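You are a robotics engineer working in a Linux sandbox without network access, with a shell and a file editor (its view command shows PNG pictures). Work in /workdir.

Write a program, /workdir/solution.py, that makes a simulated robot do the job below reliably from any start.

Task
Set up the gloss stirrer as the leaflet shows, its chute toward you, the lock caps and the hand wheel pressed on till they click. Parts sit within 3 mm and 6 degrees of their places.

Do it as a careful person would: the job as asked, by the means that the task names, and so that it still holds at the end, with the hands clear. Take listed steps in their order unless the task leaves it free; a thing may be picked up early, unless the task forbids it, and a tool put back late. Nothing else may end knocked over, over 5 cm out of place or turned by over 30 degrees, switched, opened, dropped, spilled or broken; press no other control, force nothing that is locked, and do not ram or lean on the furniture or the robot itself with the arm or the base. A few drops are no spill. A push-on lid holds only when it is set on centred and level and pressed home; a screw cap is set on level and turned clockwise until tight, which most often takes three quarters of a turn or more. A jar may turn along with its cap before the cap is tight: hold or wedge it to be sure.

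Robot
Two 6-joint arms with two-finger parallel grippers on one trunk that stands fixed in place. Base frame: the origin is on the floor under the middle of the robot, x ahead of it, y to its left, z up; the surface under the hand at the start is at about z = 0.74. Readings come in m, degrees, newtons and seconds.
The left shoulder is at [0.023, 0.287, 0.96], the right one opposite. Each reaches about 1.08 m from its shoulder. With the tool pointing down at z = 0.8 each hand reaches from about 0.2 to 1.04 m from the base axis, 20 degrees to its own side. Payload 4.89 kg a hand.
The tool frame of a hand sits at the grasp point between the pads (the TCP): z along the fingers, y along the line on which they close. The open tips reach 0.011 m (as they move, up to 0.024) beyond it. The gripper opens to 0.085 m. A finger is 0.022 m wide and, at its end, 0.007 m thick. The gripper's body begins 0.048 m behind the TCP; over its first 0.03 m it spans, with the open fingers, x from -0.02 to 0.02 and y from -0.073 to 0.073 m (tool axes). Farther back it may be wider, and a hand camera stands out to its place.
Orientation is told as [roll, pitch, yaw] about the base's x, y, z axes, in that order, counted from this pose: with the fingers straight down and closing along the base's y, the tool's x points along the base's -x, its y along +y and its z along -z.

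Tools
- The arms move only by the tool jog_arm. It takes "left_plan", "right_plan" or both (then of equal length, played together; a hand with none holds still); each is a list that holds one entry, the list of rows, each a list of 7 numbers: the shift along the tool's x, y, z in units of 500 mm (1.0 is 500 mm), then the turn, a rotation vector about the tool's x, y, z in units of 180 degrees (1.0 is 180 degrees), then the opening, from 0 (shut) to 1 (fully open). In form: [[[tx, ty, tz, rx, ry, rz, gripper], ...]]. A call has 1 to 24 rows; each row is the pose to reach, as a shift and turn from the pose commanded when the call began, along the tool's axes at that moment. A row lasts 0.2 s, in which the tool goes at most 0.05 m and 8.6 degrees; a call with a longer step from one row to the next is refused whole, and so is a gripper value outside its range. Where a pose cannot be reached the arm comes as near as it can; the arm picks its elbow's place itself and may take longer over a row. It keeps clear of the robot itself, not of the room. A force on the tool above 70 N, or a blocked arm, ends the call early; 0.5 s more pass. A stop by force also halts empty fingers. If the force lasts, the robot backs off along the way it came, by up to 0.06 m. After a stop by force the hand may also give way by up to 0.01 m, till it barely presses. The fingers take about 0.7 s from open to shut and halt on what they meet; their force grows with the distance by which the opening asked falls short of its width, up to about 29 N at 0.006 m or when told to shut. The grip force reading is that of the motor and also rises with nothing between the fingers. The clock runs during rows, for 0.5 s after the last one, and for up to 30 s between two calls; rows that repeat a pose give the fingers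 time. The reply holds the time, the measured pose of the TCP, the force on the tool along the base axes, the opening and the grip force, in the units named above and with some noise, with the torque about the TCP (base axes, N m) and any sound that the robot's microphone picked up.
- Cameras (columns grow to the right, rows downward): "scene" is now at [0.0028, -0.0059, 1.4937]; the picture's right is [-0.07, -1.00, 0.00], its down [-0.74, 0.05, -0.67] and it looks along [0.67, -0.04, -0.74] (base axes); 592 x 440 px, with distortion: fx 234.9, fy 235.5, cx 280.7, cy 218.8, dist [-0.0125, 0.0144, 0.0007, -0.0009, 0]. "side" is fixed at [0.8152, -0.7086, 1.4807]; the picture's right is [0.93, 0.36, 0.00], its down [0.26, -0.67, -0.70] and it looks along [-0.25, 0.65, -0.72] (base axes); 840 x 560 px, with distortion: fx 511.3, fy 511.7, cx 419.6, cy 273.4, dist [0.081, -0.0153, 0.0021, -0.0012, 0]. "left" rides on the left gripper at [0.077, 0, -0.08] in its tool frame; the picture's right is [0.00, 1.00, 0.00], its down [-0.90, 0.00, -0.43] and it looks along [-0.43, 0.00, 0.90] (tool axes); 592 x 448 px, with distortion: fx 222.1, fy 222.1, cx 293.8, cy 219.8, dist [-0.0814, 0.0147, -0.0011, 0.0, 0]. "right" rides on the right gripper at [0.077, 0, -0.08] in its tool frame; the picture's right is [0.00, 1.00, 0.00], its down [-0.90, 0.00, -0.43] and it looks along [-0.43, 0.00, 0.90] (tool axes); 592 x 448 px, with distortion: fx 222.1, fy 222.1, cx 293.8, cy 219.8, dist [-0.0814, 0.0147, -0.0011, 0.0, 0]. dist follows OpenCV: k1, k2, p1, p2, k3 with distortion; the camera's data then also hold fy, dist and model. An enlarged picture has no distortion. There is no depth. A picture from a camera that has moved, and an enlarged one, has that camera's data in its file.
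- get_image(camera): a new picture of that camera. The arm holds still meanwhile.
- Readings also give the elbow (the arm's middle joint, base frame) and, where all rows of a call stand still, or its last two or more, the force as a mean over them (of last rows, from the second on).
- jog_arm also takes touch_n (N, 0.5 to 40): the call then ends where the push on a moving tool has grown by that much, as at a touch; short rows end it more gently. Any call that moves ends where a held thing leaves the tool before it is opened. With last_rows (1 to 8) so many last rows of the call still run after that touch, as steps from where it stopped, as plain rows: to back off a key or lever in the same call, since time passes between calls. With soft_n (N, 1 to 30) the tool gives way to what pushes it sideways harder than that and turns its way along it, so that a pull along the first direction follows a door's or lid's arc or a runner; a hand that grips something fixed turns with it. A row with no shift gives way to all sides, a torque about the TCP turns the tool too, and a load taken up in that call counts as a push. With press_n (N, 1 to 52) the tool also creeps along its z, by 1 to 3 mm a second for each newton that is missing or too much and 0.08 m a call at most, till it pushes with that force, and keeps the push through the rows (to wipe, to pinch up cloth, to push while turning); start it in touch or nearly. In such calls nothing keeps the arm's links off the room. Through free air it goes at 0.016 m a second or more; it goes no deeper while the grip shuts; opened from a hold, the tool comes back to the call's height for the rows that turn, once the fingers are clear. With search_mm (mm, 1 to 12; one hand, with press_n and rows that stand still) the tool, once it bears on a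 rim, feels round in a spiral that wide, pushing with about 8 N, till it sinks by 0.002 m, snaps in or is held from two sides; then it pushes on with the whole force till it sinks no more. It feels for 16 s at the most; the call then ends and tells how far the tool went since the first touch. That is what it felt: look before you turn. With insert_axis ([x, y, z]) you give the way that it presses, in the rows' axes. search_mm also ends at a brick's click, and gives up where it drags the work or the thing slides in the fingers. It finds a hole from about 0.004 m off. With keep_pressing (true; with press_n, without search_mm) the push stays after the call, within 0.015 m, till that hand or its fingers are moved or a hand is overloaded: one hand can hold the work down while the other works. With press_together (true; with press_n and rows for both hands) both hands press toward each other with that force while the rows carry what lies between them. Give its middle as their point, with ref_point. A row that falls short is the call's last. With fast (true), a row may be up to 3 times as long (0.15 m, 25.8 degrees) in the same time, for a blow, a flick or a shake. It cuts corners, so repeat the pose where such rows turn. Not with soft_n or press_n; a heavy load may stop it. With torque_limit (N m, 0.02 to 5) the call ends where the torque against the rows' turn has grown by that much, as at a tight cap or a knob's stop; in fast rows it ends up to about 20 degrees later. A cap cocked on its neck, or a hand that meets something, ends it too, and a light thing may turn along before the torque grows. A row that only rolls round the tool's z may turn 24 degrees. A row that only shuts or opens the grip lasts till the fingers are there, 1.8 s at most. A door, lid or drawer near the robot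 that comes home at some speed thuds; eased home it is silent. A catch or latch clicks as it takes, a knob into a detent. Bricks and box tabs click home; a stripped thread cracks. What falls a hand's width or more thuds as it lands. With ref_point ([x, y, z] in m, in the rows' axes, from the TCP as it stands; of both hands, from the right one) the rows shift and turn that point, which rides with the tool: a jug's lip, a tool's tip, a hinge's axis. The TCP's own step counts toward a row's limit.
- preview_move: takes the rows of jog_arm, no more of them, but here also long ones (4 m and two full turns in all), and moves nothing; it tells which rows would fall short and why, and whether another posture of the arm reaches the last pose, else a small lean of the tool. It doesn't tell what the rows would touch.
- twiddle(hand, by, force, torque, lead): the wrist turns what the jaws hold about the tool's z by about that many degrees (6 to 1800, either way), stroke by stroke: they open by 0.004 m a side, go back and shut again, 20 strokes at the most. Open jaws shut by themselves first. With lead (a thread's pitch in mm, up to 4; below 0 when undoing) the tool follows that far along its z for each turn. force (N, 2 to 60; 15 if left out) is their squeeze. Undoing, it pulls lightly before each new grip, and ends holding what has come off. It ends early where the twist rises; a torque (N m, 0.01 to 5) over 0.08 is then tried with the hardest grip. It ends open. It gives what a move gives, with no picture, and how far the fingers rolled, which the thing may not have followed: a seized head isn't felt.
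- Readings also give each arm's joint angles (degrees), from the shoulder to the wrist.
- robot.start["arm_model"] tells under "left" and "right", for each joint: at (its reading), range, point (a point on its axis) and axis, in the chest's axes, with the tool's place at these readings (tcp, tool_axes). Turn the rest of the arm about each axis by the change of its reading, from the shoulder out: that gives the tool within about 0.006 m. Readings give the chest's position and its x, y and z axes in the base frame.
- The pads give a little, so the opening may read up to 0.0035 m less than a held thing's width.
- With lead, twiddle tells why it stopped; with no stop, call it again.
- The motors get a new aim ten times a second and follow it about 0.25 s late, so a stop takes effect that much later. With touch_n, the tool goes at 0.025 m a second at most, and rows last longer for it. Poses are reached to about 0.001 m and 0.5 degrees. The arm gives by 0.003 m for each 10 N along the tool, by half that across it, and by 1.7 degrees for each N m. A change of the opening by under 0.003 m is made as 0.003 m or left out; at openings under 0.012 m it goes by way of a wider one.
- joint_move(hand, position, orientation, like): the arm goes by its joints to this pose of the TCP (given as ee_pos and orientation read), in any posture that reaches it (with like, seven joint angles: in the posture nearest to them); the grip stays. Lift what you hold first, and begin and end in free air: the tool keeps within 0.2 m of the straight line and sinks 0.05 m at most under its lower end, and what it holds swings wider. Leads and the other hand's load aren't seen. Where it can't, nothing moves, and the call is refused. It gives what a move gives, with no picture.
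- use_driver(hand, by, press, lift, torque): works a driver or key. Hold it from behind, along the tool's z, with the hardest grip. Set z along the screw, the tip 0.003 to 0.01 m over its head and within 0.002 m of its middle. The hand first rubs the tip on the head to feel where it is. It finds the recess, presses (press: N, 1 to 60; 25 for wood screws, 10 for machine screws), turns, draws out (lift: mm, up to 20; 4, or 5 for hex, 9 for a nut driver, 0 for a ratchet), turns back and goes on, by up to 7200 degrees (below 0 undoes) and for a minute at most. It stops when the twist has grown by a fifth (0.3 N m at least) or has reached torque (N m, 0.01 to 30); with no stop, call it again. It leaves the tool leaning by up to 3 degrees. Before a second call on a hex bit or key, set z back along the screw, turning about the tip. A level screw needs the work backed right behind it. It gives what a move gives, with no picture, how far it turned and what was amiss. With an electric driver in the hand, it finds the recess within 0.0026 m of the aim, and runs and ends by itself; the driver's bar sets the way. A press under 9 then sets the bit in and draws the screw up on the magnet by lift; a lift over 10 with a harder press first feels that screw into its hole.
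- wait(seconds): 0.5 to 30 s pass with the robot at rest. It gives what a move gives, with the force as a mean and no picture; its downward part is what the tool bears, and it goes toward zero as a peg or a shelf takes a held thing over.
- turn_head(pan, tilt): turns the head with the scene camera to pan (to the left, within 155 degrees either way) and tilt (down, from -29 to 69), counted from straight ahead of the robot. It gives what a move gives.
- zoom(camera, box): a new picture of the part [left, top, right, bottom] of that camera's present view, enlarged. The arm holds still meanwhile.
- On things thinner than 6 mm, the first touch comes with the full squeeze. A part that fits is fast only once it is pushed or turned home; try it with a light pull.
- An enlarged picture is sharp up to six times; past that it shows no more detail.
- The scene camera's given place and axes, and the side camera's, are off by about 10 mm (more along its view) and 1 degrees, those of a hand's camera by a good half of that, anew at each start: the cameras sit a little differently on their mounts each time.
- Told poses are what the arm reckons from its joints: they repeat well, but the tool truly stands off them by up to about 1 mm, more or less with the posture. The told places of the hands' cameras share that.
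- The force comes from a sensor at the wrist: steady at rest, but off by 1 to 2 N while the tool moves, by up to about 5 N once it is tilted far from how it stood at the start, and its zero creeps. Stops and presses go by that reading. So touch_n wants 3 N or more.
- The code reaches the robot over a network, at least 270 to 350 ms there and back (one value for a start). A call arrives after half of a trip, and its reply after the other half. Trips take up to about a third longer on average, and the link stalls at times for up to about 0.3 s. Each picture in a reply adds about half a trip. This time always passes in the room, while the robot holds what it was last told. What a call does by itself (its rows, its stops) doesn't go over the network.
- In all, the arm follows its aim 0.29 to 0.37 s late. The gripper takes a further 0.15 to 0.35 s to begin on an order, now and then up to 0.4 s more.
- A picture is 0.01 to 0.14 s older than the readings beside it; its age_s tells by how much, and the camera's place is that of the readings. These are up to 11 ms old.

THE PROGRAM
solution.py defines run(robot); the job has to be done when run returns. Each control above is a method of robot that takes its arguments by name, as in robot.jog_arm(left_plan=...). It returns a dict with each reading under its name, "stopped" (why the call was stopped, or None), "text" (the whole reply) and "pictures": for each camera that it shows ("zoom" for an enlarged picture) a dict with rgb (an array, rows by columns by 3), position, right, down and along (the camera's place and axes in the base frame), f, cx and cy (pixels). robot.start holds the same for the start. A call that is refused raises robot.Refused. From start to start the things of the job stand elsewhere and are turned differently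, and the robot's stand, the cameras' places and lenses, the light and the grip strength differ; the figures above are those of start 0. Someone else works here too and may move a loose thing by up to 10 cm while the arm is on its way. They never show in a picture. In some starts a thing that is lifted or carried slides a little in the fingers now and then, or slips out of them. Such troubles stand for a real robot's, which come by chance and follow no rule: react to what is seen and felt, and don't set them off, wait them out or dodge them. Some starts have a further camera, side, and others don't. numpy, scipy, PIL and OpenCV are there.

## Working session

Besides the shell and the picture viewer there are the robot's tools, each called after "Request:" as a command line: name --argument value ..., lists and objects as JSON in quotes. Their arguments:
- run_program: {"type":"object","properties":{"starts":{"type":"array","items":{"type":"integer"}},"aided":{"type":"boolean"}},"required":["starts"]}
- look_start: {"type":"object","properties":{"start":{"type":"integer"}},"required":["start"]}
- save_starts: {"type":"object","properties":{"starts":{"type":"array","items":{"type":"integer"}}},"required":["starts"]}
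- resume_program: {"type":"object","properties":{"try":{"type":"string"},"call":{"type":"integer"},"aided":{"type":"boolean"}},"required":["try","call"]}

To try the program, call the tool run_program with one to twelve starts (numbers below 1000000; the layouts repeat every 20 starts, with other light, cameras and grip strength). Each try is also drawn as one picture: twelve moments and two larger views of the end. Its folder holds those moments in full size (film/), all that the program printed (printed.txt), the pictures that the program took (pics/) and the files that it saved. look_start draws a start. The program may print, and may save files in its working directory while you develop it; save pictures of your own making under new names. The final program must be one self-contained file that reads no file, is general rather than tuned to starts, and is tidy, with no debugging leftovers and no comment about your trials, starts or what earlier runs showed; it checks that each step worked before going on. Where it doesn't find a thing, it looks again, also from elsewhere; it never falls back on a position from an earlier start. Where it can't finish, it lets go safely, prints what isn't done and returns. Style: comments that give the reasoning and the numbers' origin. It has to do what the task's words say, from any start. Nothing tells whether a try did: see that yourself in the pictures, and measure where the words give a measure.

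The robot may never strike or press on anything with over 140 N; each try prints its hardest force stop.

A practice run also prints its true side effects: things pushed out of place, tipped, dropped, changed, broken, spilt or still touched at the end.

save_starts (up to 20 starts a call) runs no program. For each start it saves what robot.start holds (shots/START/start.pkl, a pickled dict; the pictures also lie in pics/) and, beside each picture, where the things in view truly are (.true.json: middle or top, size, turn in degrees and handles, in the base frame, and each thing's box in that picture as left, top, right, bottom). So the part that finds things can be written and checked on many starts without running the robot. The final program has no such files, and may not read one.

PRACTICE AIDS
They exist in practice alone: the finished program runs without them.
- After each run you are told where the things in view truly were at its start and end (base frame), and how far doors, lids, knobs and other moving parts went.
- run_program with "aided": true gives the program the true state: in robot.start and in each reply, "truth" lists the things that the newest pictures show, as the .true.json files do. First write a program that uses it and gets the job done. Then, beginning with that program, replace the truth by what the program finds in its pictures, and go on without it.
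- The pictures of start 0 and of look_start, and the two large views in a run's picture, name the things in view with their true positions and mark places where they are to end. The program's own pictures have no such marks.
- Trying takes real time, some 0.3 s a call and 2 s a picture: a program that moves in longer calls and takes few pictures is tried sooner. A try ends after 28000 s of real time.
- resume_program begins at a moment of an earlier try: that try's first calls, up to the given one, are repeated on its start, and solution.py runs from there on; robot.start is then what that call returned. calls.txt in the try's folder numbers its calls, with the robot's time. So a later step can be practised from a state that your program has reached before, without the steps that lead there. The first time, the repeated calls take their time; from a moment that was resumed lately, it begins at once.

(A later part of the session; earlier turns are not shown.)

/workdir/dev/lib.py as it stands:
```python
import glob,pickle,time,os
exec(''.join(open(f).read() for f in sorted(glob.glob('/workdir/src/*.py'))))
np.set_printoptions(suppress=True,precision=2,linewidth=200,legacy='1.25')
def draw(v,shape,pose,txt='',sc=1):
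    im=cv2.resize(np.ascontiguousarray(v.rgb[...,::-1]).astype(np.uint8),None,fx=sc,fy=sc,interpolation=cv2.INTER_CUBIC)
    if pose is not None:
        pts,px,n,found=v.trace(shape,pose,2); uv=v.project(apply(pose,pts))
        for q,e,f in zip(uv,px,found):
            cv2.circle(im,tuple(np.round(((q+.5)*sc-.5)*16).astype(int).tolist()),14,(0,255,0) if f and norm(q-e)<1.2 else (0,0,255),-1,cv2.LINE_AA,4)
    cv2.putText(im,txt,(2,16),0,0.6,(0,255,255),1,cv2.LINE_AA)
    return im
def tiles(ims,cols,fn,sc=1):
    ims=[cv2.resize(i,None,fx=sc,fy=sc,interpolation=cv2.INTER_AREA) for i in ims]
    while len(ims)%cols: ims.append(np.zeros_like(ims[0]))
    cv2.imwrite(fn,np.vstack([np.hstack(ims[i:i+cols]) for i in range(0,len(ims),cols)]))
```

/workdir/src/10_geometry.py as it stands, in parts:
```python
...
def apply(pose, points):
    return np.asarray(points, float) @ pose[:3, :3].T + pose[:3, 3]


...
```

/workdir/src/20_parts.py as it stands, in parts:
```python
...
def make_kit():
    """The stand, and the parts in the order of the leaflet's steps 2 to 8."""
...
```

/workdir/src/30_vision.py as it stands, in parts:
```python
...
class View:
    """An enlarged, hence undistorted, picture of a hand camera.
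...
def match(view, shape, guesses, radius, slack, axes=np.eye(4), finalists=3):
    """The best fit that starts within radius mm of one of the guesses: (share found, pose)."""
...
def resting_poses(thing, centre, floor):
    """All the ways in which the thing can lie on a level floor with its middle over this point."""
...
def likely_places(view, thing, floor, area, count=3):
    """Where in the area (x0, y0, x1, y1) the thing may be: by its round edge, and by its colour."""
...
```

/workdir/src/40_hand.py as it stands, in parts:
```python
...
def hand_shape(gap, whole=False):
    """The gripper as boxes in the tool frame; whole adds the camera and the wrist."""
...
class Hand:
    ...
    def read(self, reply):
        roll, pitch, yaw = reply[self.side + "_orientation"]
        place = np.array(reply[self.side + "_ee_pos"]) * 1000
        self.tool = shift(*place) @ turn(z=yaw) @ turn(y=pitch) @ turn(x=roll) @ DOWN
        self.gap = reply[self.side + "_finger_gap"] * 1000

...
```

View /tmp/a.png

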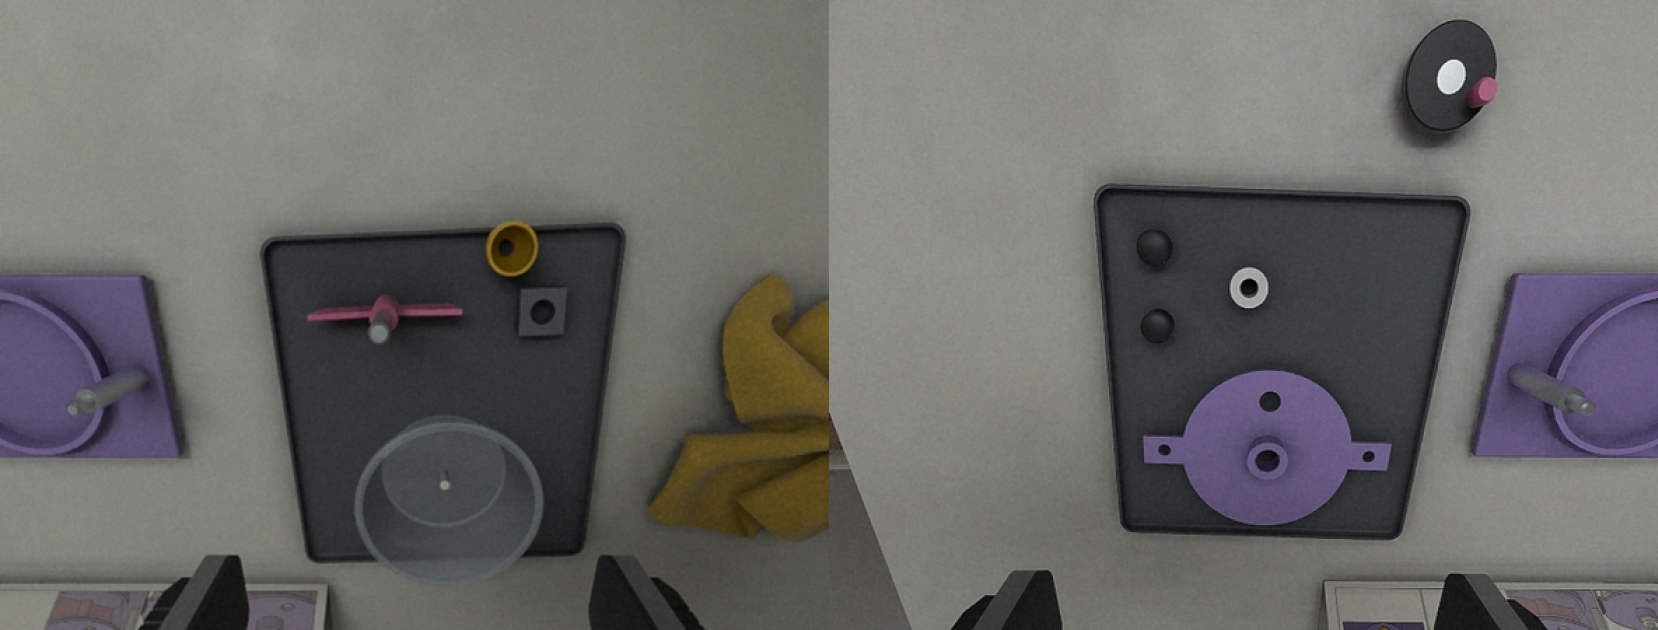

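View /workdir/start0/pics/000_scene.png

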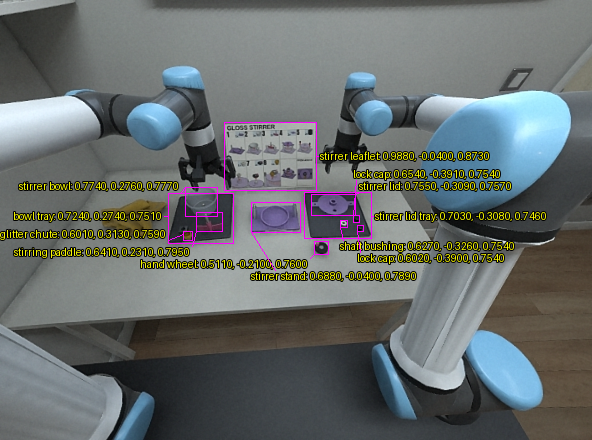

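Request:
run_program --starts '[22,43,65,86,107,129,154,175,196,211]' --aided true

```text
start 22: the program ran to its end; ended at 71 s after 28 calls; force stops 0; side effects: none; picture: runs/008_start22/film.png
truly, at the start (base frame, m): stirrer bowl middle [0.718, 0.265, 0.777], turned -91.0 degrees; stirring paddle middle [0.582, 0.227, 0.795], turned -91.0 degrees; stirrer lid middle [0.715, -0.252, 0.757], turned -84.0 degrees; shaft bushing middle [0.591, -0.286, 0.754], turned -84.0 degrees; glitter chute middle [0.553, 0.335, 0.757], turned 70.0 degrees; lock cap middle [0.575, -0.353, 0.754], turned -84.0 degrees; lock cap middle [0.627, -0.347, 0.754], turned -84.0 degrees; hand wheel middle [0.427, -0.145, 0.76], turned 71.0 degrees; bowl tray middle [0.668, 0.266, 0.751], turned -91.0 degrees; stirrer lid tray middle [0.663, -0.258, 0.746], turned -84.0 degrees; stirrer stand middle [0.638, 0.01, 0.789], turned -90.0 degrees; dishtowel middle [0.674, 0.626, 0.759], its own corners [[0.647, 0.711, 0.743], [0.567, 0.553, 0.743], [0.762, 0.535, 0.743], [0.71, 0.762, 0.743]], 31% lying open; stirrer leaflet middle [0.95, 0.012, 0.873], turned -90.0 degrees
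truly, at the end (base frame, m): stirrer bowl middle [0.718, 0.265, 0.777], turned -91.0 degrees; stirring paddle middle [0.582, 0.227, 0.795], turned -91.0 degrees; stirrer lid middle [0.715, -0.252, 0.757], turned -84.0 degrees; shaft bushing middle [0.591, -0.286, 0.754], turned -84.0 degrees; glitter chute middle [0.553, 0.335, 0.757], turned 70.0 degrees; lock cap middle [0.575, -0.353, 0.754], turned -84.0 degrees; lock cap middle [0.627, -0.347, 0.754], turned -84.0 degrees; hand wheel middle [0.427, -0.145, 0.76], turned 71.0 degrees; dishtowel middle [0.674, 0.626, 0.759], its own corners [[0.647, 0.711, 0.743], [0.567, 0.553, 0.743], [0.762, 0.535, 0.743], [0.71, 0.762, 0.743]], 31% lying open; bowl tray middle [0.668, 0.266, 0.751], turned -91.0 degrees; stirrer lid tray middle [0.663, -0.258, 0.746], turned -84.0 degrees
left 0.89 [634.9  14.2 746.7] [ 0.24  0.47 -0.38]
left 0.85 [631.8  14.1 745.2] [ 0.38  0.55 -0.19]
left 0.88 [631.3   7.5 746.4] [-0.38  0.4  -0.3 ]
left 0.86 [636.8  13.9 747. ] [ 0.11  0.51 -0.4 ]
left 0.85 [640.1  15.  746. ] [ 0.65 -0.05 -0.29]
-> [637.07   9.6  739.63] [ 0.04  0.06 -0.09] mount [-3.76 -3.58  6.64] [-0.42 -0.04 -0.33] [0.26, 0.18, 0.26, 0.24, 0.3]
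right 0.94 [633.6   9.9 752.8] [-0.23  0.39 -0.14]
right 0.88 [627.5  10.3 749.1] [-0.03  0.44 -0.19]
right 0.89 [636.4   3.9 751.1] [-0.51  0.1  -0.2 ]
right 0.91 [636.6  10.2 753.3] [-0.26  0.43 -0.09]
right 0.89 [633.9  17.9 751.3] [ 0.31  0.26 -0.2 ]
-> [637.6   11.39 739.45] [-0.05  0.13  0.17] mount [ 0.11 -3.46 13.18] [-0.25  0.3  -0.21] [0.28, 0.2, 0.3, 0.21, 0.19]

start 43: the program ran to its end; ended at 69 s after 28 calls; force stops 0; side effects: none; picture: runs/008_start43/film.png
truly, at the start (base frame, m): stirrer bowl middle [0.676, 0.255, 0.777], turned -93.0 degrees; stirring paddle middle [0.539, 0.222, 0.795], turned -93.0 degrees; stirrer lid middle [0.655, -0.305, 0.757], turned -94.0 degrees; shaft bushing middle [0.527, -0.316, 0.754], turned -94.0 degrees; glitter chute middle [0.49, 0.211, 0.767], turned -112.0 degrees; lock cap middle [0.5, -0.379, 0.754], turned -94.0 degrees; lock cap middle [0.552, -0.383, 0.754], turned -94.0 degrees; hand wheel middle [0.46, -0.118, 0.76], turned -43.0 degrees; bowl tray middle [0.626, 0.258, 0.751], turned -93.0 degrees; stirrer lid tray middle [0.603, -0.301, 0.746], turned -94.0 degrees; stirrer stand middle [0.588, 0.01, 0.789], turned -90.0 degrees; stirrer leaflet middle [0.888, 0.016, 0.873], turned -92.0 degrees; dishtowel middle [0.624, 0.626, 0.759], its own corners [[0.597, 0.711, 0.743], [0.518, 0.553, 0.743], [0.712, 0.535, 0.743], [0.66, 0.762, 0.743]], 31% lying open
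truly, at the end (base frame, m): stirrer bowl middle [0.676, 0.255, 0.777], turned -93.0 degrees; stirring paddle middle [0.539, 0.222, 0.795], turned -93.0 degrees; stirrer lid middle [0.655, -0.305, 0.757], turned -94.0 degrees; shaft bushing middle [0.527, -0.316, 0.754], turned -94.0 degrees; glitter chute middle [0.49, 0.211, 0.767], turned -112.0 degrees; lock cap middle [0.5, -0.379, 0.754], turned -94.0 degrees; lock cap middle [0.552, -0.383, 0.754], turned -94.0 degrees; hand wheel middle [0.46, -0.118, 0.76], turned -43.0 degrees; stirrer lid tray middle [0.603, -0.301, 0.746], turned -94.0 degrees; dishtowel middle [0.624, 0.626, 0.759], its own corners [[0.597, 0.711, 0.743], [0.518, 0.553, 0.743], [0.712, 0.535, 0.743], [0.66, 0.762, 0.743]], 31% lying open; bowl tray middle [0.626, 0.258, 0.751], turned -93.0 degrees
left 0.90 [593.3  10.9 732.4] [ 0.03 -0.24 -0.75]
left 0.88 [595.3  11.3 735.6] [ 0.43 -0.14 -0.6 ]
left 0.87 [589.   17.4 733.7] [ 0.21  0.16 -0.72]
left 0.87 [590.9  10.7 731.4] [-0.15 -0.2  -0.72]
left 0.89 [590.4   4.1 733.8] [-0.02 -0.31 -0.71]
-> [587.22  10.39 739.05] [-0.03  0.1  -0.02] mount [-0.9  -0.05 -8.12] [ 0.35  0.25 -0.69] [0.35, 0.2, 0.22, 0.4, 0.3]
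right 0.92 [588.9  10.6 741.8] [ 0.03 -0.16 -0.45]
right 0.89 [587.2  10.5 741.5] [ 0.27 -0.11 -0.36]
right 0.88 [588.1   9.8 741.8] [ 0.12  0.12 -0.43]
right 0.87 [588.9  10.5 741.9] [-0.09 -0.14 -0.45]
right 0.89 [589.   11.  741.9] [-0.02 -0.22 -0.44]
-> [588.68  10.16 739.53] [-0.04  0.05 -0.18] mount [-0.01  0.22  2.44] [ 0.22  0.02 -0.31] [0.15, 0.28, 0.21, 0.18, 0.21]

start 65: the program ran to its end; ended at 75 s after 30 calls; force stops 0; side effects: none; picture: runs/008_start65/film.png
truly, at the start (base frame, m): stirrer bowl middle [0.736, 0.216, 0.777], turned -97.0 degrees; stirring paddle middle [0.598, 0.193, 0.795], turned -97.0 degrees; stirrer lid middle [0.761, -0.36, 0.757], turned -97.0 degrees; shaft bushing middle [0.632, -0.364, 0.754], turned -97.0 degrees; glitter chute middle [0.612, 0.368, 0.757], turned -83.0 degrees; lock cap middle [0.601, -0.426, 0.754], turned -97.0 degrees; lock cap middle [0.653, -0.432, 0.754], turned -97.0 degrees; hand wheel middle [0.608, -0.286, 0.764], turned -122.0 degrees; bowl tray middle [0.687, 0.222, 0.751], turned -97.0 degrees; stirrer lid tray middle [0.709, -0.354, 0.746], turned -97.0 degrees; stirrer stand middle [0.688, -0.04, 0.789], turned -90.0 degrees; stirrer leaflet middle [0.993, -0.017, 0.873], turned -89.0 degrees
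truly, at the end (base frame, m): stirrer bowl middle [0.736, 0.216, 0.777], turned -97.0 degrees; stirring paddle middle [0.598, 0.193, 0.795], turned -97.0 degrees; stirrer lid middle [0.761, -0.36, 0.757], turned -97.0 degrees; shaft bushing middle [0.632, -0.364, 0.754], turned -97.0 degrees; glitter chute middle [0.612, 0.368, 0.757], turned -83.0 degrees; lock cap middle [0.601, -0.426, 0.754], turned -97.0 degrees; lock cap middle [0.653, -0.432, 0.754], turned -97.0 degrees; hand wheel middle [0.608, -0.286, 0.764], turned -122.0 degrees; stirrer lid tray middle [0.709, -0.354, 0.746], turned -97.0 degrees; dishtowel middle [0.724, 0.576, 0.759], its own corners [[0.697, 0.661, 0.743], [0.617, 0.503, 0.743], [0.812, 0.485, 0.743], [0.76, 0.712, 0.743]], 31% lying open
left 0.94 [690.  -40.4 744.2] [-0.27 -0.07 -0.18]
left 0.91 [687.2 -39.8 744.4] [-0.14 -0.03 -0.3 ]
left 0.91 [689.7 -39.1 744.5] [-0.07 -0.2  -0.26]
left 0.95 [690.8 -40.  743.6] [-0.35 -0.04 -0.11]
left 0.92 [687.3 -39.5 744.4] [-0.09  0.19 -0.28]
-> [688.41 -38.82 739.41] [0.01 0.   0.04] mount [-0.49 -3.14  3.71] [ 0.05  0.35 -0.07] [0.15, 0.2, 0.16, 0.13, 0.16]
right 0.95 [680.5 -39.2 746.1] [0.19 0.51 0.37]
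right 0.91 [679.2 -39.8 741.7] [-0.    0.56  0.38]
right 0.90 [685.2 -48.  744. ] [-0.45  0.22  0.37]
right 0.95 [682.8 -39.6 747.5] [0.24 0.5  0.32]
right 0.92 [685.7 -31.  744. ] [0.62 0.15 0.35]
-> [688.55 -39.66 739.85] [ 0.03 -0.01 -0.25] mount [1.33 1.25 7.94] [-0.54 -0.44  0.44] [0.17, 0.21, 0.18, 0.2, 0.18]

start 86: the program crashed; ended at 27 s after 11 calls; force stops 0; side effects: none; picture: runs/008_start86/film.png
truly, at the start (base frame, m): stirrer bowl middle [0.765, 0.161, 0.777], turned -92.0 degrees; stirring paddle middle [0.628, 0.126, 0.795], turned -92.0 degrees; stirrer lid middle [0.755, -0.374, 0.757], turned -96.0 degrees; shaft bushing middle [0.626, -0.382, 0.754], turned -96.0 degrees; glitter chute middle [0.683, 0.356, 0.755], turned 18.0 degrees; lock cap middle [0.597, -0.445, 0.754], turned -96.0 degrees; lock cap middle [0.649, -0.45, 0.754], turned -96.0 degrees; hand wheel middle [0.613, -0.288, 0.764], turned 52.0 degrees; stirrer lid tray middle [0.703, -0.369, 0.746], turned -96.0 degrees; bowl tray middle [0.715, 0.163, 0.751], turned -92.0 degrees; stirrer stand middle [0.688, -0.09, 0.789], turned -90.0 degrees
truly, at the end (base frame, m): stirrer bowl middle [0.765, 0.161, 0.777], turned -92.0 degrees; stirring paddle middle [0.628, 0.126, 0.795], turned -92.0 degrees; stirrer lid middle [0.755, -0.374, 0.757], turned -96.0 degrees; shaft bushing middle [0.626, -0.382, 0.754], turned -96.0 degrees; glitter chute middle [0.683, 0.356, 0.755], turned 18.0 degrees; lock cap middle [0.597, -0.445, 0.754], turned -96.0 degrees; lock cap middle [0.649, -0.45, 0.754], turned -96.0 degrees; hand wheel middle [0.613, -0.288, 0.764], turned 52.0 degrees; stirrer stand middle [0.688, -0.09, 0.789], turned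 -90.0 degrees; stirrer leaflet middle [0.976, -0.063, 0.873], turned -90.0 degrees; bowl tray middle [0.715, 0.163, 0.751], turned -92.0 degrees; stirrer lid tray middle [0.703, -0.369, 0.746], turned -96.0 degrees
left 0.88 [682.3 -93.9 735.9] [-0.44  0.28 -0.06]
left 0.88 [684.7 -93.2 734.2] [-0.3   0.28 -0.25]
left 0.85 [689.4 -94.8 734.9] [-0.4  -0.17 -0.2 ]
Traceback (most recent call last):
  File "solution.py", line 671, in run
    h.move(placed_at(R,c-dist*ray-cam[:3,3]))
    ~~~~~~^^^^^^^^^^^^^^^^^^^^^^^^^^^^^^^^^^^
  File "solution.py", line 629, in move
    raise Trouble(f"the {self.side} hand did not get where it should: {stopped or 'out of reach'}")
<run_path>.Trouble: the left hand did not get where it should: out of reach

start 107: the program crashed; ended at 28 s after 11 calls; force stops 0; side effects: none; picture: runs/008_start107/film.png
truly, at the start (base frame, m): stirrer bowl middle [0.769, 0.219, 0.777], turned -84.0 degrees; stirring paddle middle [0.639, 0.165, 0.795], turned -84.0 degrees; stirrer lid middle [0.811, -0.322, 0.757], turned -91.0 degrees; shaft bushing middle [0.683, -0.34, 0.754], turned -91.0 degrees; glitter chute middle [0.7, 0.353, 0.753], turned -111.0 degrees; lock cap middle [0.66, -0.405, 0.754], turned -91.0 degrees; lock cap middle [0.712, -0.406, 0.754], turned -91.0 degrees; hand wheel middle [0.536, -0.14, 0.76], turned 29.0 degrees; bowl tray middle [0.719, 0.214, 0.751], turned -84.0 degrees; stirrer lid tray middle [0.759, -0.321, 0.746], turned -91.0 degrees; stirrer stand middle [0.738, -0.04, 0.789], turned -90.0 degrees; stirrer leaflet middle [1.019, -0.008, 0.873], turned -90.0 degrees
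truly, at the end (base frame, m): stirrer bowl middle [0.769, 0.219, 0.777], turned -84.0 degrees; stirring paddle middle [0.639, 0.165, 0.795], turned -84.0 degrees; stirrer lid middle [0.811, -0.322, 0.757], turned -91.0 degrees; shaft bushing middle [0.683, -0.34, 0.754], turned -91.0 degrees; glitter chute middle [0.7, 0.353, 0.753], turned -111.0 degrees; lock cap middle [0.66, -0.405, 0.754], turned -91.0 degrees; lock cap middle [0.712, -0.406, 0.754], turned -91.0 degrees; hand wheel middle [0.536, -0.14, 0.76], turned 29.0 degrees; stirrer stand middle [0.738, -0.04, 0.789], turned -90.0 degrees; stirrer leaflet middle [1.019, -0.008, 0.873], turned -90.0 degrees; bowl tray middle [0.719, 0.214, 0.751], turned -84.0 degrees; stirrer lid tray middle [0.759, -0.321, 0.746], turned -91.0 degrees
left 0.96 [739.2 -35.7 734. ] [ 0.22 -0.01  0.09]
left 0.90 [741.8 -36.2 735.5] [0.13 0.02 0.21]
left 0.91 [734.8 -36.4 734.3] [-0.08  0.21  0.13]
Traceback (most recent call last):
  File "solution.py", line 671, in run
    h.move(placed_at(R,c-dist*ray-cam[:3,3]))
    ~~~~~~^^^^^^^^^^^^^^^^^^^^^^^^^^^^^^^^^^^
  File "solution.py", line 629, in move
    raise Trouble(f"the {self.side} hand did not get where it should: {stopped or 'out of reach'}")
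<run_path>.Trouble: the left hand did not get where it should: out of reach

start 129: the program ran to its end; ended at 72 s after 28 calls; force stops 0; side effects: none; picture: runs/008_start129/film.png
truly, at the start (base frame, m): stirrer bowl middle [0.719, 0.293, 0.777], turned -84.0 degrees; stirring paddle middle [0.589, 0.239, 0.795], turned -84.0 degrees; stirrer lid middle [0.76, -0.26, 0.757], turned -90.0 degrees; shaft bushing middle [0.633, -0.28, 0.754], turned -90.0 degrees; glitter chute middle [0.703, 0.397, 0.757], turned 177.0 degrees; lock cap middle [0.61, -0.345, 0.754], turned -90.0 degrees; lock cap middle [0.662, -0.345, 0.754], turned -90.0 degrees; hand wheel middle [0.486, -0.145, 0.76], turned 58.0 degrees; bowl tray middle [0.67, 0.288, 0.751], turned -84.0 degrees; stirrer lid tray middle [0.708, -0.26, 0.746], turned -90.0 degrees; stirrer stand middle [0.688, 0.01, 0.789], turned -90.0 degrees; stirrer leaflet middle [0.993, 0.1, 0.873], turned -90.0 degrees
truly, at the end (base frame, m): stirrer bowl middle [0.719, 0.293, 0.777], turned -84.0 degrees; stirring paddle middle [0.589, 0.239, 0.795], turned -84.0 degrees; stirrer lid middle [0.76, -0.26, 0.757], turned -90.0 degrees; shaft bushing middle [0.633, -0.28, 0.754], turned -90.0 degrees; glitter chute middle [0.703, 0.397, 0.757], turned 177.0 degrees; lock cap middle [0.61, -0.345, 0.754], turned -90.0 degrees; lock cap middle [0.662, -0.345, 0.754], turned -90.0 degrees; hand wheel middle [0.486, -0.145, 0.76], turned 58.0 degrees; bowl tray middle [0.67, 0.288, 0.751], turned -84.0 degrees
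left 0.89 [676.   20.1 742.7] [0.02 0.84 0.04]
left 0.89 [676.3  20.1 737.3] [-0.05  0.85  0.06]
left 0.85 [673.8   1.4 739.5] [-0.91  0.32  0.04]
left 0.95 [678.   20.  745.1] [0.03 0.83 0.06]
left 0.85 [694.2  24.5 739.8] [0.89 0.24 0.05]
-> [688.18   9.2  739.02] [-0.03  0.    0.08] mount [-10.87   4.26   6.89] [-0.84  0.   -0.03] [0.22, 0.22, 0.24, 0.17, 0.18]
right 0.91 [697.7   7.6 737.7] [-0.09 -0.22  0.09]
right 0.90 [696.9   7.8 743. ] [-0.1  -0.22  0.07]
right 0.91 [694.2  19.7 740.5] [ 0.08 -0.12  0.07]
right 0.93 [696.4   7.7 735.8] [-0.08 -0.19  0.11]
right 0.88 [687.4   0.1 740.5] [-0.18 -0.04  0.09]
-> [687.15  11.18 740.  ] [-0.04  0.06  0.19] mount [ 3.14 -6.61 -6.06] [ 0.29  0.09 -0.05] [0.2, 0.22, 0.22, 0.2, 0.21]

start 154: the program ran to its end; ended at 69 s after 28 calls; force stops 0; side effects: none; picture: runs/008_start154/film.png
truly, at the start (base frame, m): stirrer bowl middle [0.704, 0.208, 0.777], turned -88.0 degrees; stirring paddle middle [0.571, 0.163, 0.795], turned -88.0 degrees; stirrer lid middle [0.697, -0.315, 0.757], turned -90.0 degrees; shaft bushing middle [0.57, -0.334, 0.754], turned -90.0 degrees; glitter chute middle [0.551, 0.309, 0.757], turned -11.0 degrees; lock cap middle [0.547, -0.399, 0.754], turned -90.0 degrees; lock cap middle [0.599, -0.399, 0.754], turned -90.0 degrees; hand wheel middle [0.526, -0.219, 0.764], turned -30.0 degrees; stirrer lid tray middle [0.645, -0.314, 0.746], turned -90.0 degrees; bowl tray middle [0.654, 0.206, 0.751], turned -88.0 degrees; stirrer stand middle [0.638, -0.04, 0.789], turned -90.0 degrees
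truly, at the end (base frame, m): stirrer bowl middle [0.704, 0.208, 0.777], turned -88.0 degrees; stirring paddle middle [0.571, 0.163, 0.795], turned -88.0 degrees; stirrer lid middle [0.697, -0.315, 0.757], turned -90.0 degrees; shaft bushing middle [0.57, -0.334, 0.754], turned -90.0 degrees; glitter chute middle [0.551, 0.309, 0.757], turned -11.0 degrees; lock cap middle [0.547, -0.399, 0.754], turned -90.0 degrees; lock cap middle [0.599, -0.399, 0.754], turned -90.0 degrees; hand wheel middle [0.526, -0.219, 0.764], turned -30.0 degrees; dishtowel middle [0.674, 0.576, 0.759], its own corners [[0.647, 0.661, 0.743], [0.567, 0.503, 0.743], [0.762, 0.485, 0.743], [0.71, 0.712, 0.743]], 31% lying open; stirrer lid tray middle [0.645, -0.314, 0.746], turned -90.0 degrees
left 0.92 [631.9 -39.3 740.8] [-0.37  0.74 -0.23]
left 0.89 [632.7 -38.7 737.8] [-0.16  0.78 -0.41]
left 0.89 [636.3 -45.7 738.9] [-0.74 -0.02 -0.36]
left 0.92 [633.2 -39.  741.8] [-0.43  0.79 -0.15]
left 0.89 [636.7 -32.8 739.1] [ 0.66  0.64 -0.35]
-> [638.85 -39.36 739.04] [ 0.03  0.07 -0.18] mount [-2.25  1.26  3.06] [-0.7   0.33  0.08] [0.27, 0.17, 0.18, 0.22, 0.19]
right 0.90 [644.9 -37.  739.9] [ 0.52 -0.55 -0.17]
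right 0.87 [643.4 -37.3 742.9] [ 0.58 -0.52  0.07]
right 0.87 [636.1 -32.3 741.8] [ 0.69  0.45 -0.08]
right 0.88 [644.  -37.5 738.3] [ 0.43 -0.53 -0.31]
right 0.86 [642.6 -46.4 741.7] [-0.35 -0.67 -0.06]
-> [636.78 -40.52 739.75] [-0.01  0.07  0.27] mount [-1.11 -3.61 -2.44] [ 0.58 -0.21 -0.62] [0.16, 0.21, 0.19, 0.17, 0.17]

start 175: the program ran to its end; ended at 71 s after 28 calls; force stops 0; side effects: none; picture: runs/008_start175/film.png
truly, at the start (base frame, m): stirrer bowl middle [0.658, 0.355, 0.777], turned -85.0 degrees; stirring paddle middle [0.527, 0.303, 0.795], turned -85.0 degrees; stirrer lid middle [0.664, -0.201, 0.757], turned -89.0 degrees; shaft bushing middle [0.537, -0.222, 0.754], turned -89.0 degrees; glitter chute middle [0.502, 0.256, 0.757], turned -141.0 degrees; lock cap middle [0.514, -0.287, 0.754], turned -89.0 degrees; lock cap middle [0.566, -0.287, 0.754], turned -89.0 degrees; hand wheel middle [0.376, -0.114, 0.76], turned 116.0 degrees; stirrer lid tray middle [0.612, -0.201, 0.746], turned -89.0 degrees; bowl tray middle [0.609, 0.351, 0.751], turned -85.0 degrees; stirrer stand middle [0.588, 0.06, 0.789], turned -90.0 degrees; stirrer leaflet middle [0.881, 0.075, 0.873], turned -93.0 degrees; dishtowel middle [0.624, 0.676, 0.759], its own corners [[0.597, 0.761, 0.743], [0.518, 0.603, 0.743], [0.712, 0.585, 0.743], [0.66, 0.812, 0.743]], 31% lying open
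truly, at the end (base frame, m): stirrer bowl middle [0.658, 0.355, 0.777], turned -85.0 degrees; stirring paddle middle [0.527, 0.303, 0.795], turned -85.0 degrees; stirrer lid middle [0.664, -0.201, 0.757], turned -89.0 degrees; shaft bushing middle [0.537, -0.222, 0.754], turned -89.0 degrees; glitter chute middle [0.502, 0.256, 0.757], turned -141.0 degrees; lock cap middle [0.514, -0.287, 0.754], turned -89.0 degrees; lock cap middle [0.566, -0.287, 0.754], turned -89.0 degrees; hand wheel middle [0.376, -0.114, 0.76], turned 116.0 degrees; bowl tray middle [0.609, 0.351, 0.751], turned -85.0 degrees; dishtowel middle [0.624, 0.676, 0.759], its own corners [[0.597, 0.761, 0.743], [0.518, 0.603, 0.743], [0.712, 0.585, 0.743], [0.66, 0.812, 0.743]], 31% lying open; stirrer lid tray middle [0.612, -0.201, 0.746], turned -89.0 degrees
left 0.91 [590.   61.  735.4] [-0.47  0.26  0.27]
left 0.91 [592.   61.7 736.6] [-0.52  0.26  0.04]
left 0.86 [588.   63.3 735.9] [-0.41 -0.45  0.12]
left 0.95 [589.6  61.7 734.8] [-0.4   0.22  0.38]
left 0.89 [590.6  57.5 735.7] [0.09 0.64 0.15]
-> [588.13  59.94 738.97] [0.05 0.04 0.1 ] mount [-4.54 -1.43 -4.78] [-0.2   0.42  0.4 ] [0.2, 0.23, 0.24, 0.16, 0.21]
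right 0.85 [581.7  52.8 744.1] [-0.76  0.53 -0.45]
right 0.85 [580.5  54.2 741.7] [-0.44  0.52 -0.78]
right 0.85 [591.1  52.2 742.9] [-0.75 -0.41 -0.64]
right 0.92 [583.4  53.8 745.1] [-0.82  0.46 -0.29]
right 0.87 [578.7  63.4 742.6] [ 0.35  0.74 -0.63]
-> [586.94  60.07 739.75] [ 0.   -0.02 -0.04] mount [ 2.2  -0.38  5.14] [-0.53  0.83 -0.06] [0.2, 0.22, 0.16, 0.22, 0.19]

start 196: the program ran to its end; ended at 76 s after 32 calls; force stops 0; side effects: none; picture: runs/008_start196/film.png
truly, at the start (base frame, m): stirrer bowl middle [0.71, 0.191, 0.777], turned -86.0 degrees; stirring paddle middle [0.578, 0.142, 0.795], turned -86.0 degrees; stirrer lid middle [0.712, -0.416, 0.757], turned -101.0 degrees; shaft bushing middle [0.583, -0.41, 0.754], turned -101.0 degrees; glitter chute middle [0.514, 0.096, 0.753], turned -106.0 degrees; lock cap middle [0.548, -0.469, 0.754], turned -101.0 degrees; lock cap middle [0.599, -0.48, 0.754], turned -101.0 degrees; hand wheel middle [0.46, -0.283, 0.76], turned -138.0 degrees; bowl tray middle [0.66, 0.188, 0.751], turned -86.0 degrees; stirrer lid tray middle [0.661, -0.405, 0.746], turned -101.0 degrees; stirrer stand middle [0.638, -0.09, 0.789], turned -90.0 degrees
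truly, at the end (base frame, m): stirrer bowl middle [0.71, 0.191, 0.777], turned -86.0 degrees; stirring paddle middle [0.578, 0.142, 0.795], turned -86.0 degrees; stirrer lid middle [0.712, -0.416, 0.757], turned -101.0 degrees; shaft bushing middle [0.583, -0.41, 0.754], turned -101.0 degrees; glitter chute middle [0.514, 0.096, 0.753], turned -106.0 degrees; lock cap middle [0.548, -0.469, 0.754], turned -101.0 degrees; lock cap middle [0.599, -0.48, 0.754], turned -101.0 degrees; hand wheel middle [0.46, -0.283, 0.76], turned -138.0 degrees; dishtowel middle [0.674, 0.526, 0.759], its own corners [[0.647, 0.611, 0.743], [0.567, 0.453, 0.743], [0.762, 0.435, 0.743], [0.71, 0.662, 0.743]], 31% lying open; stirrer lid tray middle [0.661, -0.405, 0.746], turned -101.0 degrees
left 0.92 [644.7 -89.7 737. ] [0.25 0.54 0.07]
left 0.90 [645.8 -90.  741.4] [0.15 0.57 0.18]
left 0.90 [640.2 -82.7 738.8] [-0.65  0.51  0.14]
left 0.92 [644.5 -90.2 735.5] [ 0.22  0.58 -0.  ]
left 0.91 [640.9 -97.2 739. ] [ 0.62 -0.18  0.13]
-> [637.85 -90.24 740.07] [-0.16 -0.03  0.23] mount [ 1.27 -8.48 -6.9 ] [-0.58 -0.19 -0.3 ] [0.21, 0.19, 0.22, 0.27, 0.17]
right 0.93 [646.8 -89.3 737.2] [-0.26 -0.33  0.85]
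right 0.90 [646.6 -89.4 741.1] [-0.65 -0.28  0.62]
right 0.89 [640.6 -82.4 739. ] [ 0.01 -0.48  0.74]
right 0.91 [645.6 -89.3 735.8] [-0.12 -0.29  0.87]
right 0.90 [642.6 -97.6 739.2] [-0.43  0.29  0.74]
-> [638.83 -90.49 739.63] [-0.1  -0.01  0.05] mount [-1.51 -4.23 -5.14] [ 0.28 -0.17  0.78] [0.15, 0.17, 0.18, 0.31, 0.15]

start 211: the program ran to its end; ended at 72 s after 28 calls; force stops 0; side effects: none; picture: runs/008_start211/film.png
truly, at the start (base frame, m): stirrer bowl middle [0.655, 0.287, 0.777], turned -79.0 degrees; stirring paddle middle [0.53, 0.223, 0.795], turned -79.0 degrees; stirrer lid middle [0.665, -0.267, 0.757], turned -90.0 degrees; shaft bushing middle [0.538, -0.287, 0.754], turned -90.0 degrees; glitter chute middle [0.488, 0.181, 0.767], turned 51.0 degrees; lock cap middle [0.515, -0.352, 0.754], turned -90.0 degrees; lock cap middle [0.567, -0.352, 0.754], turned -90.0 degrees; hand wheel middle [0.422, -0.158, 0.76], turned 40.0 degrees; stirrer stand middle [0.588, 0.01, 0.789], turned -90.0 degrees; bowl tray middle [0.606, 0.278, 0.751], turned -79.0 degrees; stirrer lid tray middle [0.613, -0.267, 0.746], turned -90.0 degrees; stirrer leaflet middle [0.888, 0.01, 0.873], turned -90.0 degrees
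truly, at the end (base frame, m): stirrer bowl middle [0.655, 0.287, 0.777], turned -79.0 degrees; stirring paddle middle [0.53, 0.223, 0.795], turned -79.0 degrees; stirrer lid middle [0.665, -0.267, 0.757], turned -90.0 degrees; shaft bushing middle [0.538, -0.287, 0.754], turned -90.0 degrees; glitter chute middle [0.488, 0.181, 0.767], turned 51.0 degrees; lock cap middle [0.515, -0.352, 0.754], turned -90.0 degrees; lock cap middle [0.567, -0.352, 0.754], turned -90.0 degrees; hand wheel middle [0.422, -0.158, 0.76], turned 40.0 degrees; dishtowel middle [0.624, 0.626, 0.759], its own corners [[0.597, 0.711, 0.743], [0.518, 0.553, 0.743], [0.712, 0.535, 0.743], [0.66, 0.762, 0.743]], 31% lying open; bowl tray middle [0.606, 0.278, 0.751], turned -79.0 degrees; stirrer lid tray middle [0.613, -0.267, 0.746], turned -90.0 degrees
left 0.89 [584.1  15.2 751.5] [ 0.16 -0.4  -0.19]
left 0.88 [578.2  14.8 747.5] [ 0.26 -0.35 -0.08]
left 0.85 [581.3   5.5 750. ] [ 0.38  0.07 -0.16]
left 0.92 [586.   14.6 752.2] [ 0.06 -0.39 -0.2 ]
left 0.83 [589.2  18.6 749.9] [-0.23 -0.32 -0.17]
-> [587.69  10.7  739.48] [ 0.    0.02 -0.26] mount [-2.64  0.66 13.12] [ 0.4  -0.28 -0.07] [0.28, 0.16, 0.19, 0.21, 0.19]
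right 0.88 [584.6   5.  737.9] [-0.22 -0.15 -0.06]
right 0.89 [586.1   5.5 736. ] [-0.16 -0.14 -0.2 ]
right 0.89 [592.    4.5 736.8] [-0.04 -0.23 -0.14]
right 0.93 [583.8   5.3 739.2] [-0.23 -0.16  0.01]
right 0.88 [583.7  12.6 736.9] [-0.1   0.11 -0.11]
-> [589.26   9.88 740.57] [-0.06  0.03  0.07] mount [2.93 6.55 0.15] [ 0.18  0.3  -0.03] [0.33, 0.2, 0.3, 0.28, 0.47]
```

```bash
cd /workdir && python3 - <<'E'
import pickle,numpy as np
s=pickle.load(open('shots/0/start.pkl','rb'))
m=s['arm_model']['left']
print(m.keys() if isinstance(m,dict) else type(m))
for k,v in m.items():
    if k=='joints':
        for j in v: print(j)
    else: print(k,v)
print([k for k in s.keys()])
import glob,json
P=[]
for i in range(20):
    s=pickle.load(open(f'shots/{i}/start.pkl','rb'))
    print(i,s['left_ee_pos'],s['right_ee_pos'],s['chest position'],s['arm_model']['left']['joints'][0]['point'] if 'joints' in s['arm_model']['left'] else '', s['head pan, tilt'],'side' in s['pictures'])
E
tail -3 runs/008_start86/calls.txt | cut -c1-300
```

```text
dict_keys(['at', 'range', 'point', 'axis', 'slides', 'tcp', 'tool_axes'])
at [15.52, 7.17, 0.0, 94.92, 102.11, 89.98, 15.55]
range [[-170.0, 170.0], [-95.0, 112.0], [0.0, 0.0], [2.0, 164.0], [-66.0, 273.0], [-170.0, 170.0], [-175.0, 175.0]]
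point [[0.06, 0.42, 0.0], [0.0231, 0.287, 0.0], [0.0231, 0.287, 0.0], [0.1093, 0.3991, 0.4217], [0.4786, 0.2965, 0.3396], [0.4446, 0.1741, 0.3396], [0.541, 0.1473, 0.2396]]
axis [[0.0, 0.0, -1.0], [0.2676, 0.9635, 0.0], [0.0, 0.0, 0.0], [0.2676, 0.9635, 0.0], [-0.2676, -0.9635, 0.0], [0.9635, -0.2676, 0.0003], [-0.0002, 0.0004, 1.0]]
slides [False, False, False, False, False, False, False]
tcp [0.541, 0.1473, 0.0975]
tool_axes [[-1.0, -0.0005, -0.0002], [-0.0005, 1.0, -0.0004], [0.0002, -0.0004, -1.0]]
['stopped', 'text', 'time_s', 'left_ee_pos', 'left_orientation', 'left_force', 'left_ft_torque', 'left_finger_gap', 'left_grasp_force', 'left_joint angles', 'left_elbow', 'right_ee_pos', 'right_orientation', 'right_force', 'right_ft_torque', 'right_finger_gap', 'right_grasp_force', 'right_joint angles', 'right_elbow', 'chest position', 'chest axes', 'head pan, tilt', 'pictures', 'arm_model']
0 [0.5411, 0.1476, 1.0574] [0.6704, -0.278, 1.0035] [0.0, -0.0001, 0.9601]  [-3.8, 47.9] True
1 [0.59, 0.3603, 1.0059] [0.5915, -0.2245, 1.0751] [0.0, 0.0001, 0.96]  [5.5, 51.0] True
2 [0.6321, 0.2984, 1.0274] [0.5268, -0.1899, 1.0775] [0.0, 0.0002, 0.96]  [-3.0, 51.9] True
3 [0.6598, 0.185, 1.0531] [0.5191, -0.2118, 1.0288] [-0.0001, -0.0001, 0.96]  [-2.2, 51.4] True
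4 [0.6573, 0.24, 1.0839] [0.5768, -0.2504, 1.0904] [0.0001, 0.0, 0.96]  [0.7, 51.4] True
5 [0.6615, 0.1972, 1.0219] [0.5968, -0.2857, 1.0663] [-0.0001, 0.0, 0.9601]  [-3.9, 45.6] True
6 [0.5366, 0.1623, 1.0257] [0.6551, -0.3439, 0.9962] [-0.0003, -0.0001, 0.9599]  [-5.6, 41.1] True
7 [0.538, 0.1581, 1.0233] [0.618, -0.263, 1.0106] [-0.0001, 0.0, 0.96]  [-9.8, 41.5] True
8 [0.6599, 0.1804, 1.0312] [0.5135, -0.2243, 1.0573] [-0.0, -0.0, 0.96]  [2.7, 56.0] True
9 [0.5226, 0.2013, 1.0314] [0.53, -0.1828, 1.0238] [-0.0, 0.0, 0.9601]  [4.0, 50.6] True
10 [0.5894, 0.4494, 1.0011] [0.6237, -0.1593, 1.0161] [0.0001, 0.0001, 0.9601]  [10.3, 50.2] True
11 [0.5281, 0.1883, 1.0751] [0.5243, -0.1994, 1.0509] [-0.0002, 0.0001, 0.96]  [4.6, 52.4] True
12 [0.6282, 0.255, 1.0752] [0.5688, -0.2329, 1.0109] [-0.0001, -0.0001, 0.96]  [0.2, 48.6] True
13 [0.7015, 0.2523, 1.005] [0.6776, -0.363, 1.0378] [0.0002, 0.0, 0.9599]  [0.6, 53.9] True
14 [0.5732, 0.2325, 1.0746] [0.5189, -0.2117, 1.0795] [-0.0001, 0.0, 0.9602]  [-1.5, 48.5] True
15 [0.5889, 0.2928, 0.9829] [0.6411, -0.2817, 1.0153] [0.0, -0.0001, 0.96]  [1.5, 54.2] True
16 [0.5445, 0.1333, 1.0861] [0.6749, -0.3918, 0.9931] [-0.0002, -0.0001, 0.9597]  [-5.6, 50.5] True
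17 [0.6677, 0.2869, 1.0327] [0.533, -0.174, 1.0925] [-0.0001, 0.0, 0.9602]  [5.1, 50.8] True
18 [0.5335, 0.3311, 1.0545] [0.6512, -0.2457, 0.9975] [-0.0001, -0.0, 0.9599]  [7.9, 48.8] True
19 [0.5039, 0.2459, 1.0675] [0.5478, -0.1182, 1.0179] [0.0, -0.0001, 0.96]  [7.3, 52.9] True
9 21.1 s zoom
10 25.7 s jog_arm
11 26.9 s jog_arm
```

```bash
cd /workdir && python3 - <<'E'
import json,glob,numpy as np
for i in range(20):
    T={}
    for f in glob.glob(f'shots/{i}/pics/*.true.json'):
        d=json.load(open(f)); d=d if isinstance(d,list) else d.get('things',d)
        for t in d: T[t['name']]=t
    S=np.array(T['stirrer stand']['centre'])*1000
    def zmax(p,sg):
        d=np.hypot(p[0]-60,p[1]-420*sg); r=np.sqrt(d*d-127**2)-100
        return int(960-242+np.sqrt(max(817**2-r*r,0)))
    g=lambda n:(np.array(T[n]['centre'][:2])*1000-S[:2]).round().astype(int).tolist()
    print(i,S[:2].round(),'zmax L',zmax(S,1),'R',zmax(S,-1),'R far post',zmax(S+[0,83,0],-1),'chute',g('glitter chute'),T['glitter chute'].get('tilt'),'wheel',g('hand wheel'),'ltray',g('bowl tray'),'rtray',g('stirrer lid tray'),'leaf',g('stirrer leaflet') if 'stirrer leaflet' in T else '')
E
```

```text
0 [688. -40.] zmax L 1188 R 1246 R far post 1185 chute [-87, 353] 0 wheel [-177, -170] ltray [36, 314] rtray [15, -268] leaf [300, 0]
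1 [638.  60.] zmax L 1304 R 1225 R far post 1144 chute [-69, 407] 0 wheel [-195, -169] ltray [-22, 259] rtray [25, -278] leaf 
2 [638.  10.] zmax L 1275 R 1262 R far post 1196 chute [-85, 325] 68 wheel [-211, -155] ltray [30, 255] rtray [25, -268] leaf 
3 [588.  10.] zmax L 1316 R 1304 R far post 1244 chute [-98, 201] 0 wheel [-128, -128] ltray [38, 248] rtray [15, -311] leaf [300, 6]
4 [638.  10.] zmax L 1275 R 1262 R far post 1196 chute [61, 180] 0 wheel [-202, -204] ltray [36, 287] rtray [14, -273] leaf [299, 51]
5 [688. -40.] zmax L 1188 R 1246 R far post 1185 chute [-76, 408] 12 wheel [-80, -247] ltray [-1, 262] rtray [21, -314] leaf [304, 23]
6 [688. -90.] zmax L 1140 R 1274 R far post 1224 chute [-5, 446] 180 wheel [-75, -198] ltray [27, 253] rtray [15, -279] leaf 
7 [738. -40.] zmax L 1123 R 1190 R far post 1120 chute [-37, 392] 68 wheel [-202, -100] ltray [-19, 254] rtray [21, -281] leaf 
8 [588. -40.] zmax L 1284 R 1332 R far post 1282 chute [-15, 421] 0 wheel [-225, -193] ltray [-24, 280] rtray [16, -282] leaf [311, 14]
9 [688.  10.] zmax L 1226 R 1212 R far post 1137 chute [15, 387] 68 wheel [-202, -155] ltray [-18, 278] rtray [20, -270] leaf 
10 [588. 110.] zmax L 1364 R 1229 R far post 1140 chute [-67, 405] 0 wheel [-85, -236] ltray [9, 275] rtray [27, -309] leaf [295, 12]
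11 [588.  10.] zmax L 1316 R 1304 R far post 1244 chute [-100, 171] 0 wheel [-166, -168] ltray [18, 268] rtray [25, -277] leaf 
12 [688. -40.] zmax L 1188 R 1246 R far post 1185 chute [-98, 377] 0 wheel [-169, -111] ltray [13, 273] rtray [20, -270] leaf 
13 [588. -40.] zmax L 1284 R 1332 R far post 1282 chute [-100, 413] 0 wheel [-197, -175] ltray [15, 292] rtray [24, -290] leaf [302, 69]
14 [638. -40.] zmax L 1240 R 1293 R far post 1238 chute [-87, 349] 68 wheel [-112, -179] ltray [16, 246] rtray [7, -275] leaf 
15 [588.  60.] zmax L 1342 R 1270 R far post 1197 chute [-86, 196] 67 wheel [-212, -174] ltray [21, 291] rtray [24, -261] leaf [293, 15]
16 [638. -90.] zmax L 1199 R 1319 R far post 1273 chute [-124, 186] 68 wheel [-178, -193] ltray [22, 277] rtray [22, -316] leaf [300, 0]
17 [588.  60.] zmax L 1342 R 1270 R far post 1197 chute [-5, 181] 0 wheel [-51, -205] ltray [-1, 285] rtray [12, -303] leaf [289, 24]
18 [688.  60.] zmax L 1258 R 1170 R far post 1077 chute [-95, 379] 0 wheel [-173, -213] ltray [7, 276] rtray [20, -263] leaf 
19 [588.  60.] zmax L 1342 R 1270 R far post 1197 chute [1, 425] 0 wheel [-199, -126] ltray [-3, 276] rtray [24, -268] leaf [305, 42]
```

```bash
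cd /workdir && cat > dev/t4.py <<'E'
exec(open('/workdir/dev/lib.py').read())
NM={'bowl':'stirrer bowl','paddle':'stirring paddle','lid':'stirrer lid','bushing':'shaft bushing','chute':'glitter chute','hand wheel':'hand wheel','left lock cap':'lock cap'}
ims=[]
for f in sorted(glob.glob('runs/00[78]_*/data.pkl')):
    d,truth=pickle.load(open(f,'rb'))
    S=[np.array(t['centre'])*1000 for t in truth if t['name']=='stirrer stand'][0]
    stand,parts=make_kit(); out=f.split('/')[1][4:]+': '
    V={s:View(p,me,[(hand_shape(85),t)]) for s,k,p,me,t in d if k=='over'}
    for s in V: ims.append(np.ascontiguousarray(V[s].rgb[...,::-1]).astype(np.uint8))
    for p in parts:
        if p.name not in NM: continue
        tr=[np.array(t['centre'])*1000 for t in truth if t['name']==NM[p.name]]
        side='left' if tr[0][1]>S[1] else 'right'; v=V[side]; sg=1 if side=='left' else -1
        area=(S[0]-300,S[1]+(60 if sg>0 else -560),S[0]+200,S[1]+(560 if sg>0 else -60))
        t0=time.time()
        res=[]
        for pl in likely_places(v,p,742,area):
            q,P=match(v,p.shape,resting_poses(p,pl,742),10,(2,2,10,10,10,3))
            res.append((q,min(norm(apply(P,p.shape.centre)[:2]-t[:2]) for t in tr)))
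        out+=' | %s '%p.name[:6]+' '.join('%.2f%s'%(q,'*' if e<6 else '') for q,e in res)+' %.0fs'%(time.time()-t0)
    print(out)
tiles(ims,6,'/tmp/a.png',0.55)
E
python3 dev/t4.py
```

```text
start0:  | bowl 0.71* 0.27 0.27 0s | paddle 0.39 0.79* 0.27 0.30 0.41 2s | lid 0.96* 0.35 0.15 0.17 0.31 0.27 10s | left l 0.67 0.92* 0.60 0.35 0.62 1s | bushin 1.00* 0.59 0.61 0.33 0.66 0.59 1s | hand w 0.91* 0.38 0.41 0.48 0.54 0.27 2s | chute 0.76* 0.78 0.48 0.76* 0.48 0.63 2s
start129:  | bowl 0.72* 0.31 0.27 0s | paddle 0.34 0.85* 0.35 0.33 0.85* 0.34 3s | lid 0.93* 0.46 0.17 0.37 0.28 0.27 9s | left l 0.93* 0.62 0.87* 0.35 0.53 1s | bushin 0.95* 0.55 0.65 0.39 0.67 0.68 1s | hand w 0.47 0.55 0.42 0.25 0.19 0.35 2s | chute 0.83* 0.66 0.60 0.48 0.70 2s
start154:  | bowl 0.73* 0.39 0.37 0s | paddle 0.39 0.75* 0.38 0.36 0.39 2s | lid 0.95* 0.35 0.19 0.30 0.26 0.28 10s | left l 0.91* 0.52 0.82* 0.77 0.82 1s | bushin 1.00* 0.60 0.65 0.41 0.60 0.66 2s | hand w 0.82* 0.43 0.43 0.53 0.39 0.28 2s | chute 0.86* 0.76 0.55 0.69 0.69 2s
start175:  | bowl 0.76* 0.32 0.30 0s | paddle 0.34 0.78* 0.36 0.30 0.41 2s | lid 0.95* 0.36 0.23 0.26 0.24 0.24 9s | left l 0.61 0.93* 0.89* 0.32 0.81 1s | bushin 0.94* 0.58 0.60 0.44 0.67 0.70 1s | hand w 0.50 0.42 0.35 0.52 0.58 0.23 2s | chute 0.77 0.93* 0.56 0.60 0.75 2s
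start196:  | bowl 0.73* 0.28 0.25 0s | paddle 0.35 0.81* 0.27 0.36 0.30 2s | lid 0.94* 0.15 0.20 0.27 0.25 0.25 9s | left l 0.95* 0.67 0.92* 0.37 0.81 1s | bushin 0.95* 0.59 0.60 0.38 0.62 0.65 1s | hand w 0.91* 0.47 0.42 0.44 0.21 0.23 2s | chute 0.76 0.87* 0.70 0.49 0.74 2s
start211:  | bowl 0.70* 0.31 0.29 0s | paddle 0.34 0.77* 0.41 0.78* 0.39 0.37 3s | lid 0.96* 0.23 0.42 0.35 0.23 0.29 9s | left l 0.91* 0.62 0.88* 0.46 0.25 1s | bushin 0.94* 0.65 0.66 0.26 0.67 0.65 1s | hand w 0.91* 0.46 0.44 0.24 0.27 2s | chute 0.65* 0.77 0.41 0.65* 0.71 0.67 2s
start22:  | bowl 0.70* 0.18 0.29 0s | paddle 0.36 0.78* 0.27 0.38 0.30 2s | lid 0.94* 0.38 0.21 0.33 0.22 0.28 9s | left l 0.92* 0.85* 0.61 0.36 0.55 1s | bushin 0.95* 0.52 0.61 0.53 0.70 0.68 1s | hand w 0.42 0.47 0.40 0.23 0.21 2s | chute 0.79* 0.74 0.47 0.44 0.68 2s
start43:  | bowl 0.74* 0.29 0.32 0s | paddle 0.38 0.77* 0.16 0.39 0.47 2s | lid 0.95* 0.13 0.19 0.30 0.24 0.23 9s | left l 0.59 0.92* 0.92* 0.34 0.64 1s | bushin 0.93* 0.58 0.61 0.48 0.69 0.68 1s | hand w 0.87* 0.38 0.43 0.38 0.25 2s | chute 0.75* 0.76 0.58 0.75* 0.53 0.72 2s
start65:  | bowl 0.74* 0.41 0.37 0s | paddle 0.35 0.80* 0.39 0.42 0.48 2s | lid 0.94* 0.19 0.21 0.36 0.25 0.34 9s | left l 0.95* 0.69 0.96* 0.36 0.74 1s | bushin 0.92* 0.63 0.56 0.50 0.61 0.67 1s | hand w 0.77* 0.43 0.44 0.28 0.40 2s | chute 0.65* 0.75 0.55 0.66 0.72 2s
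```

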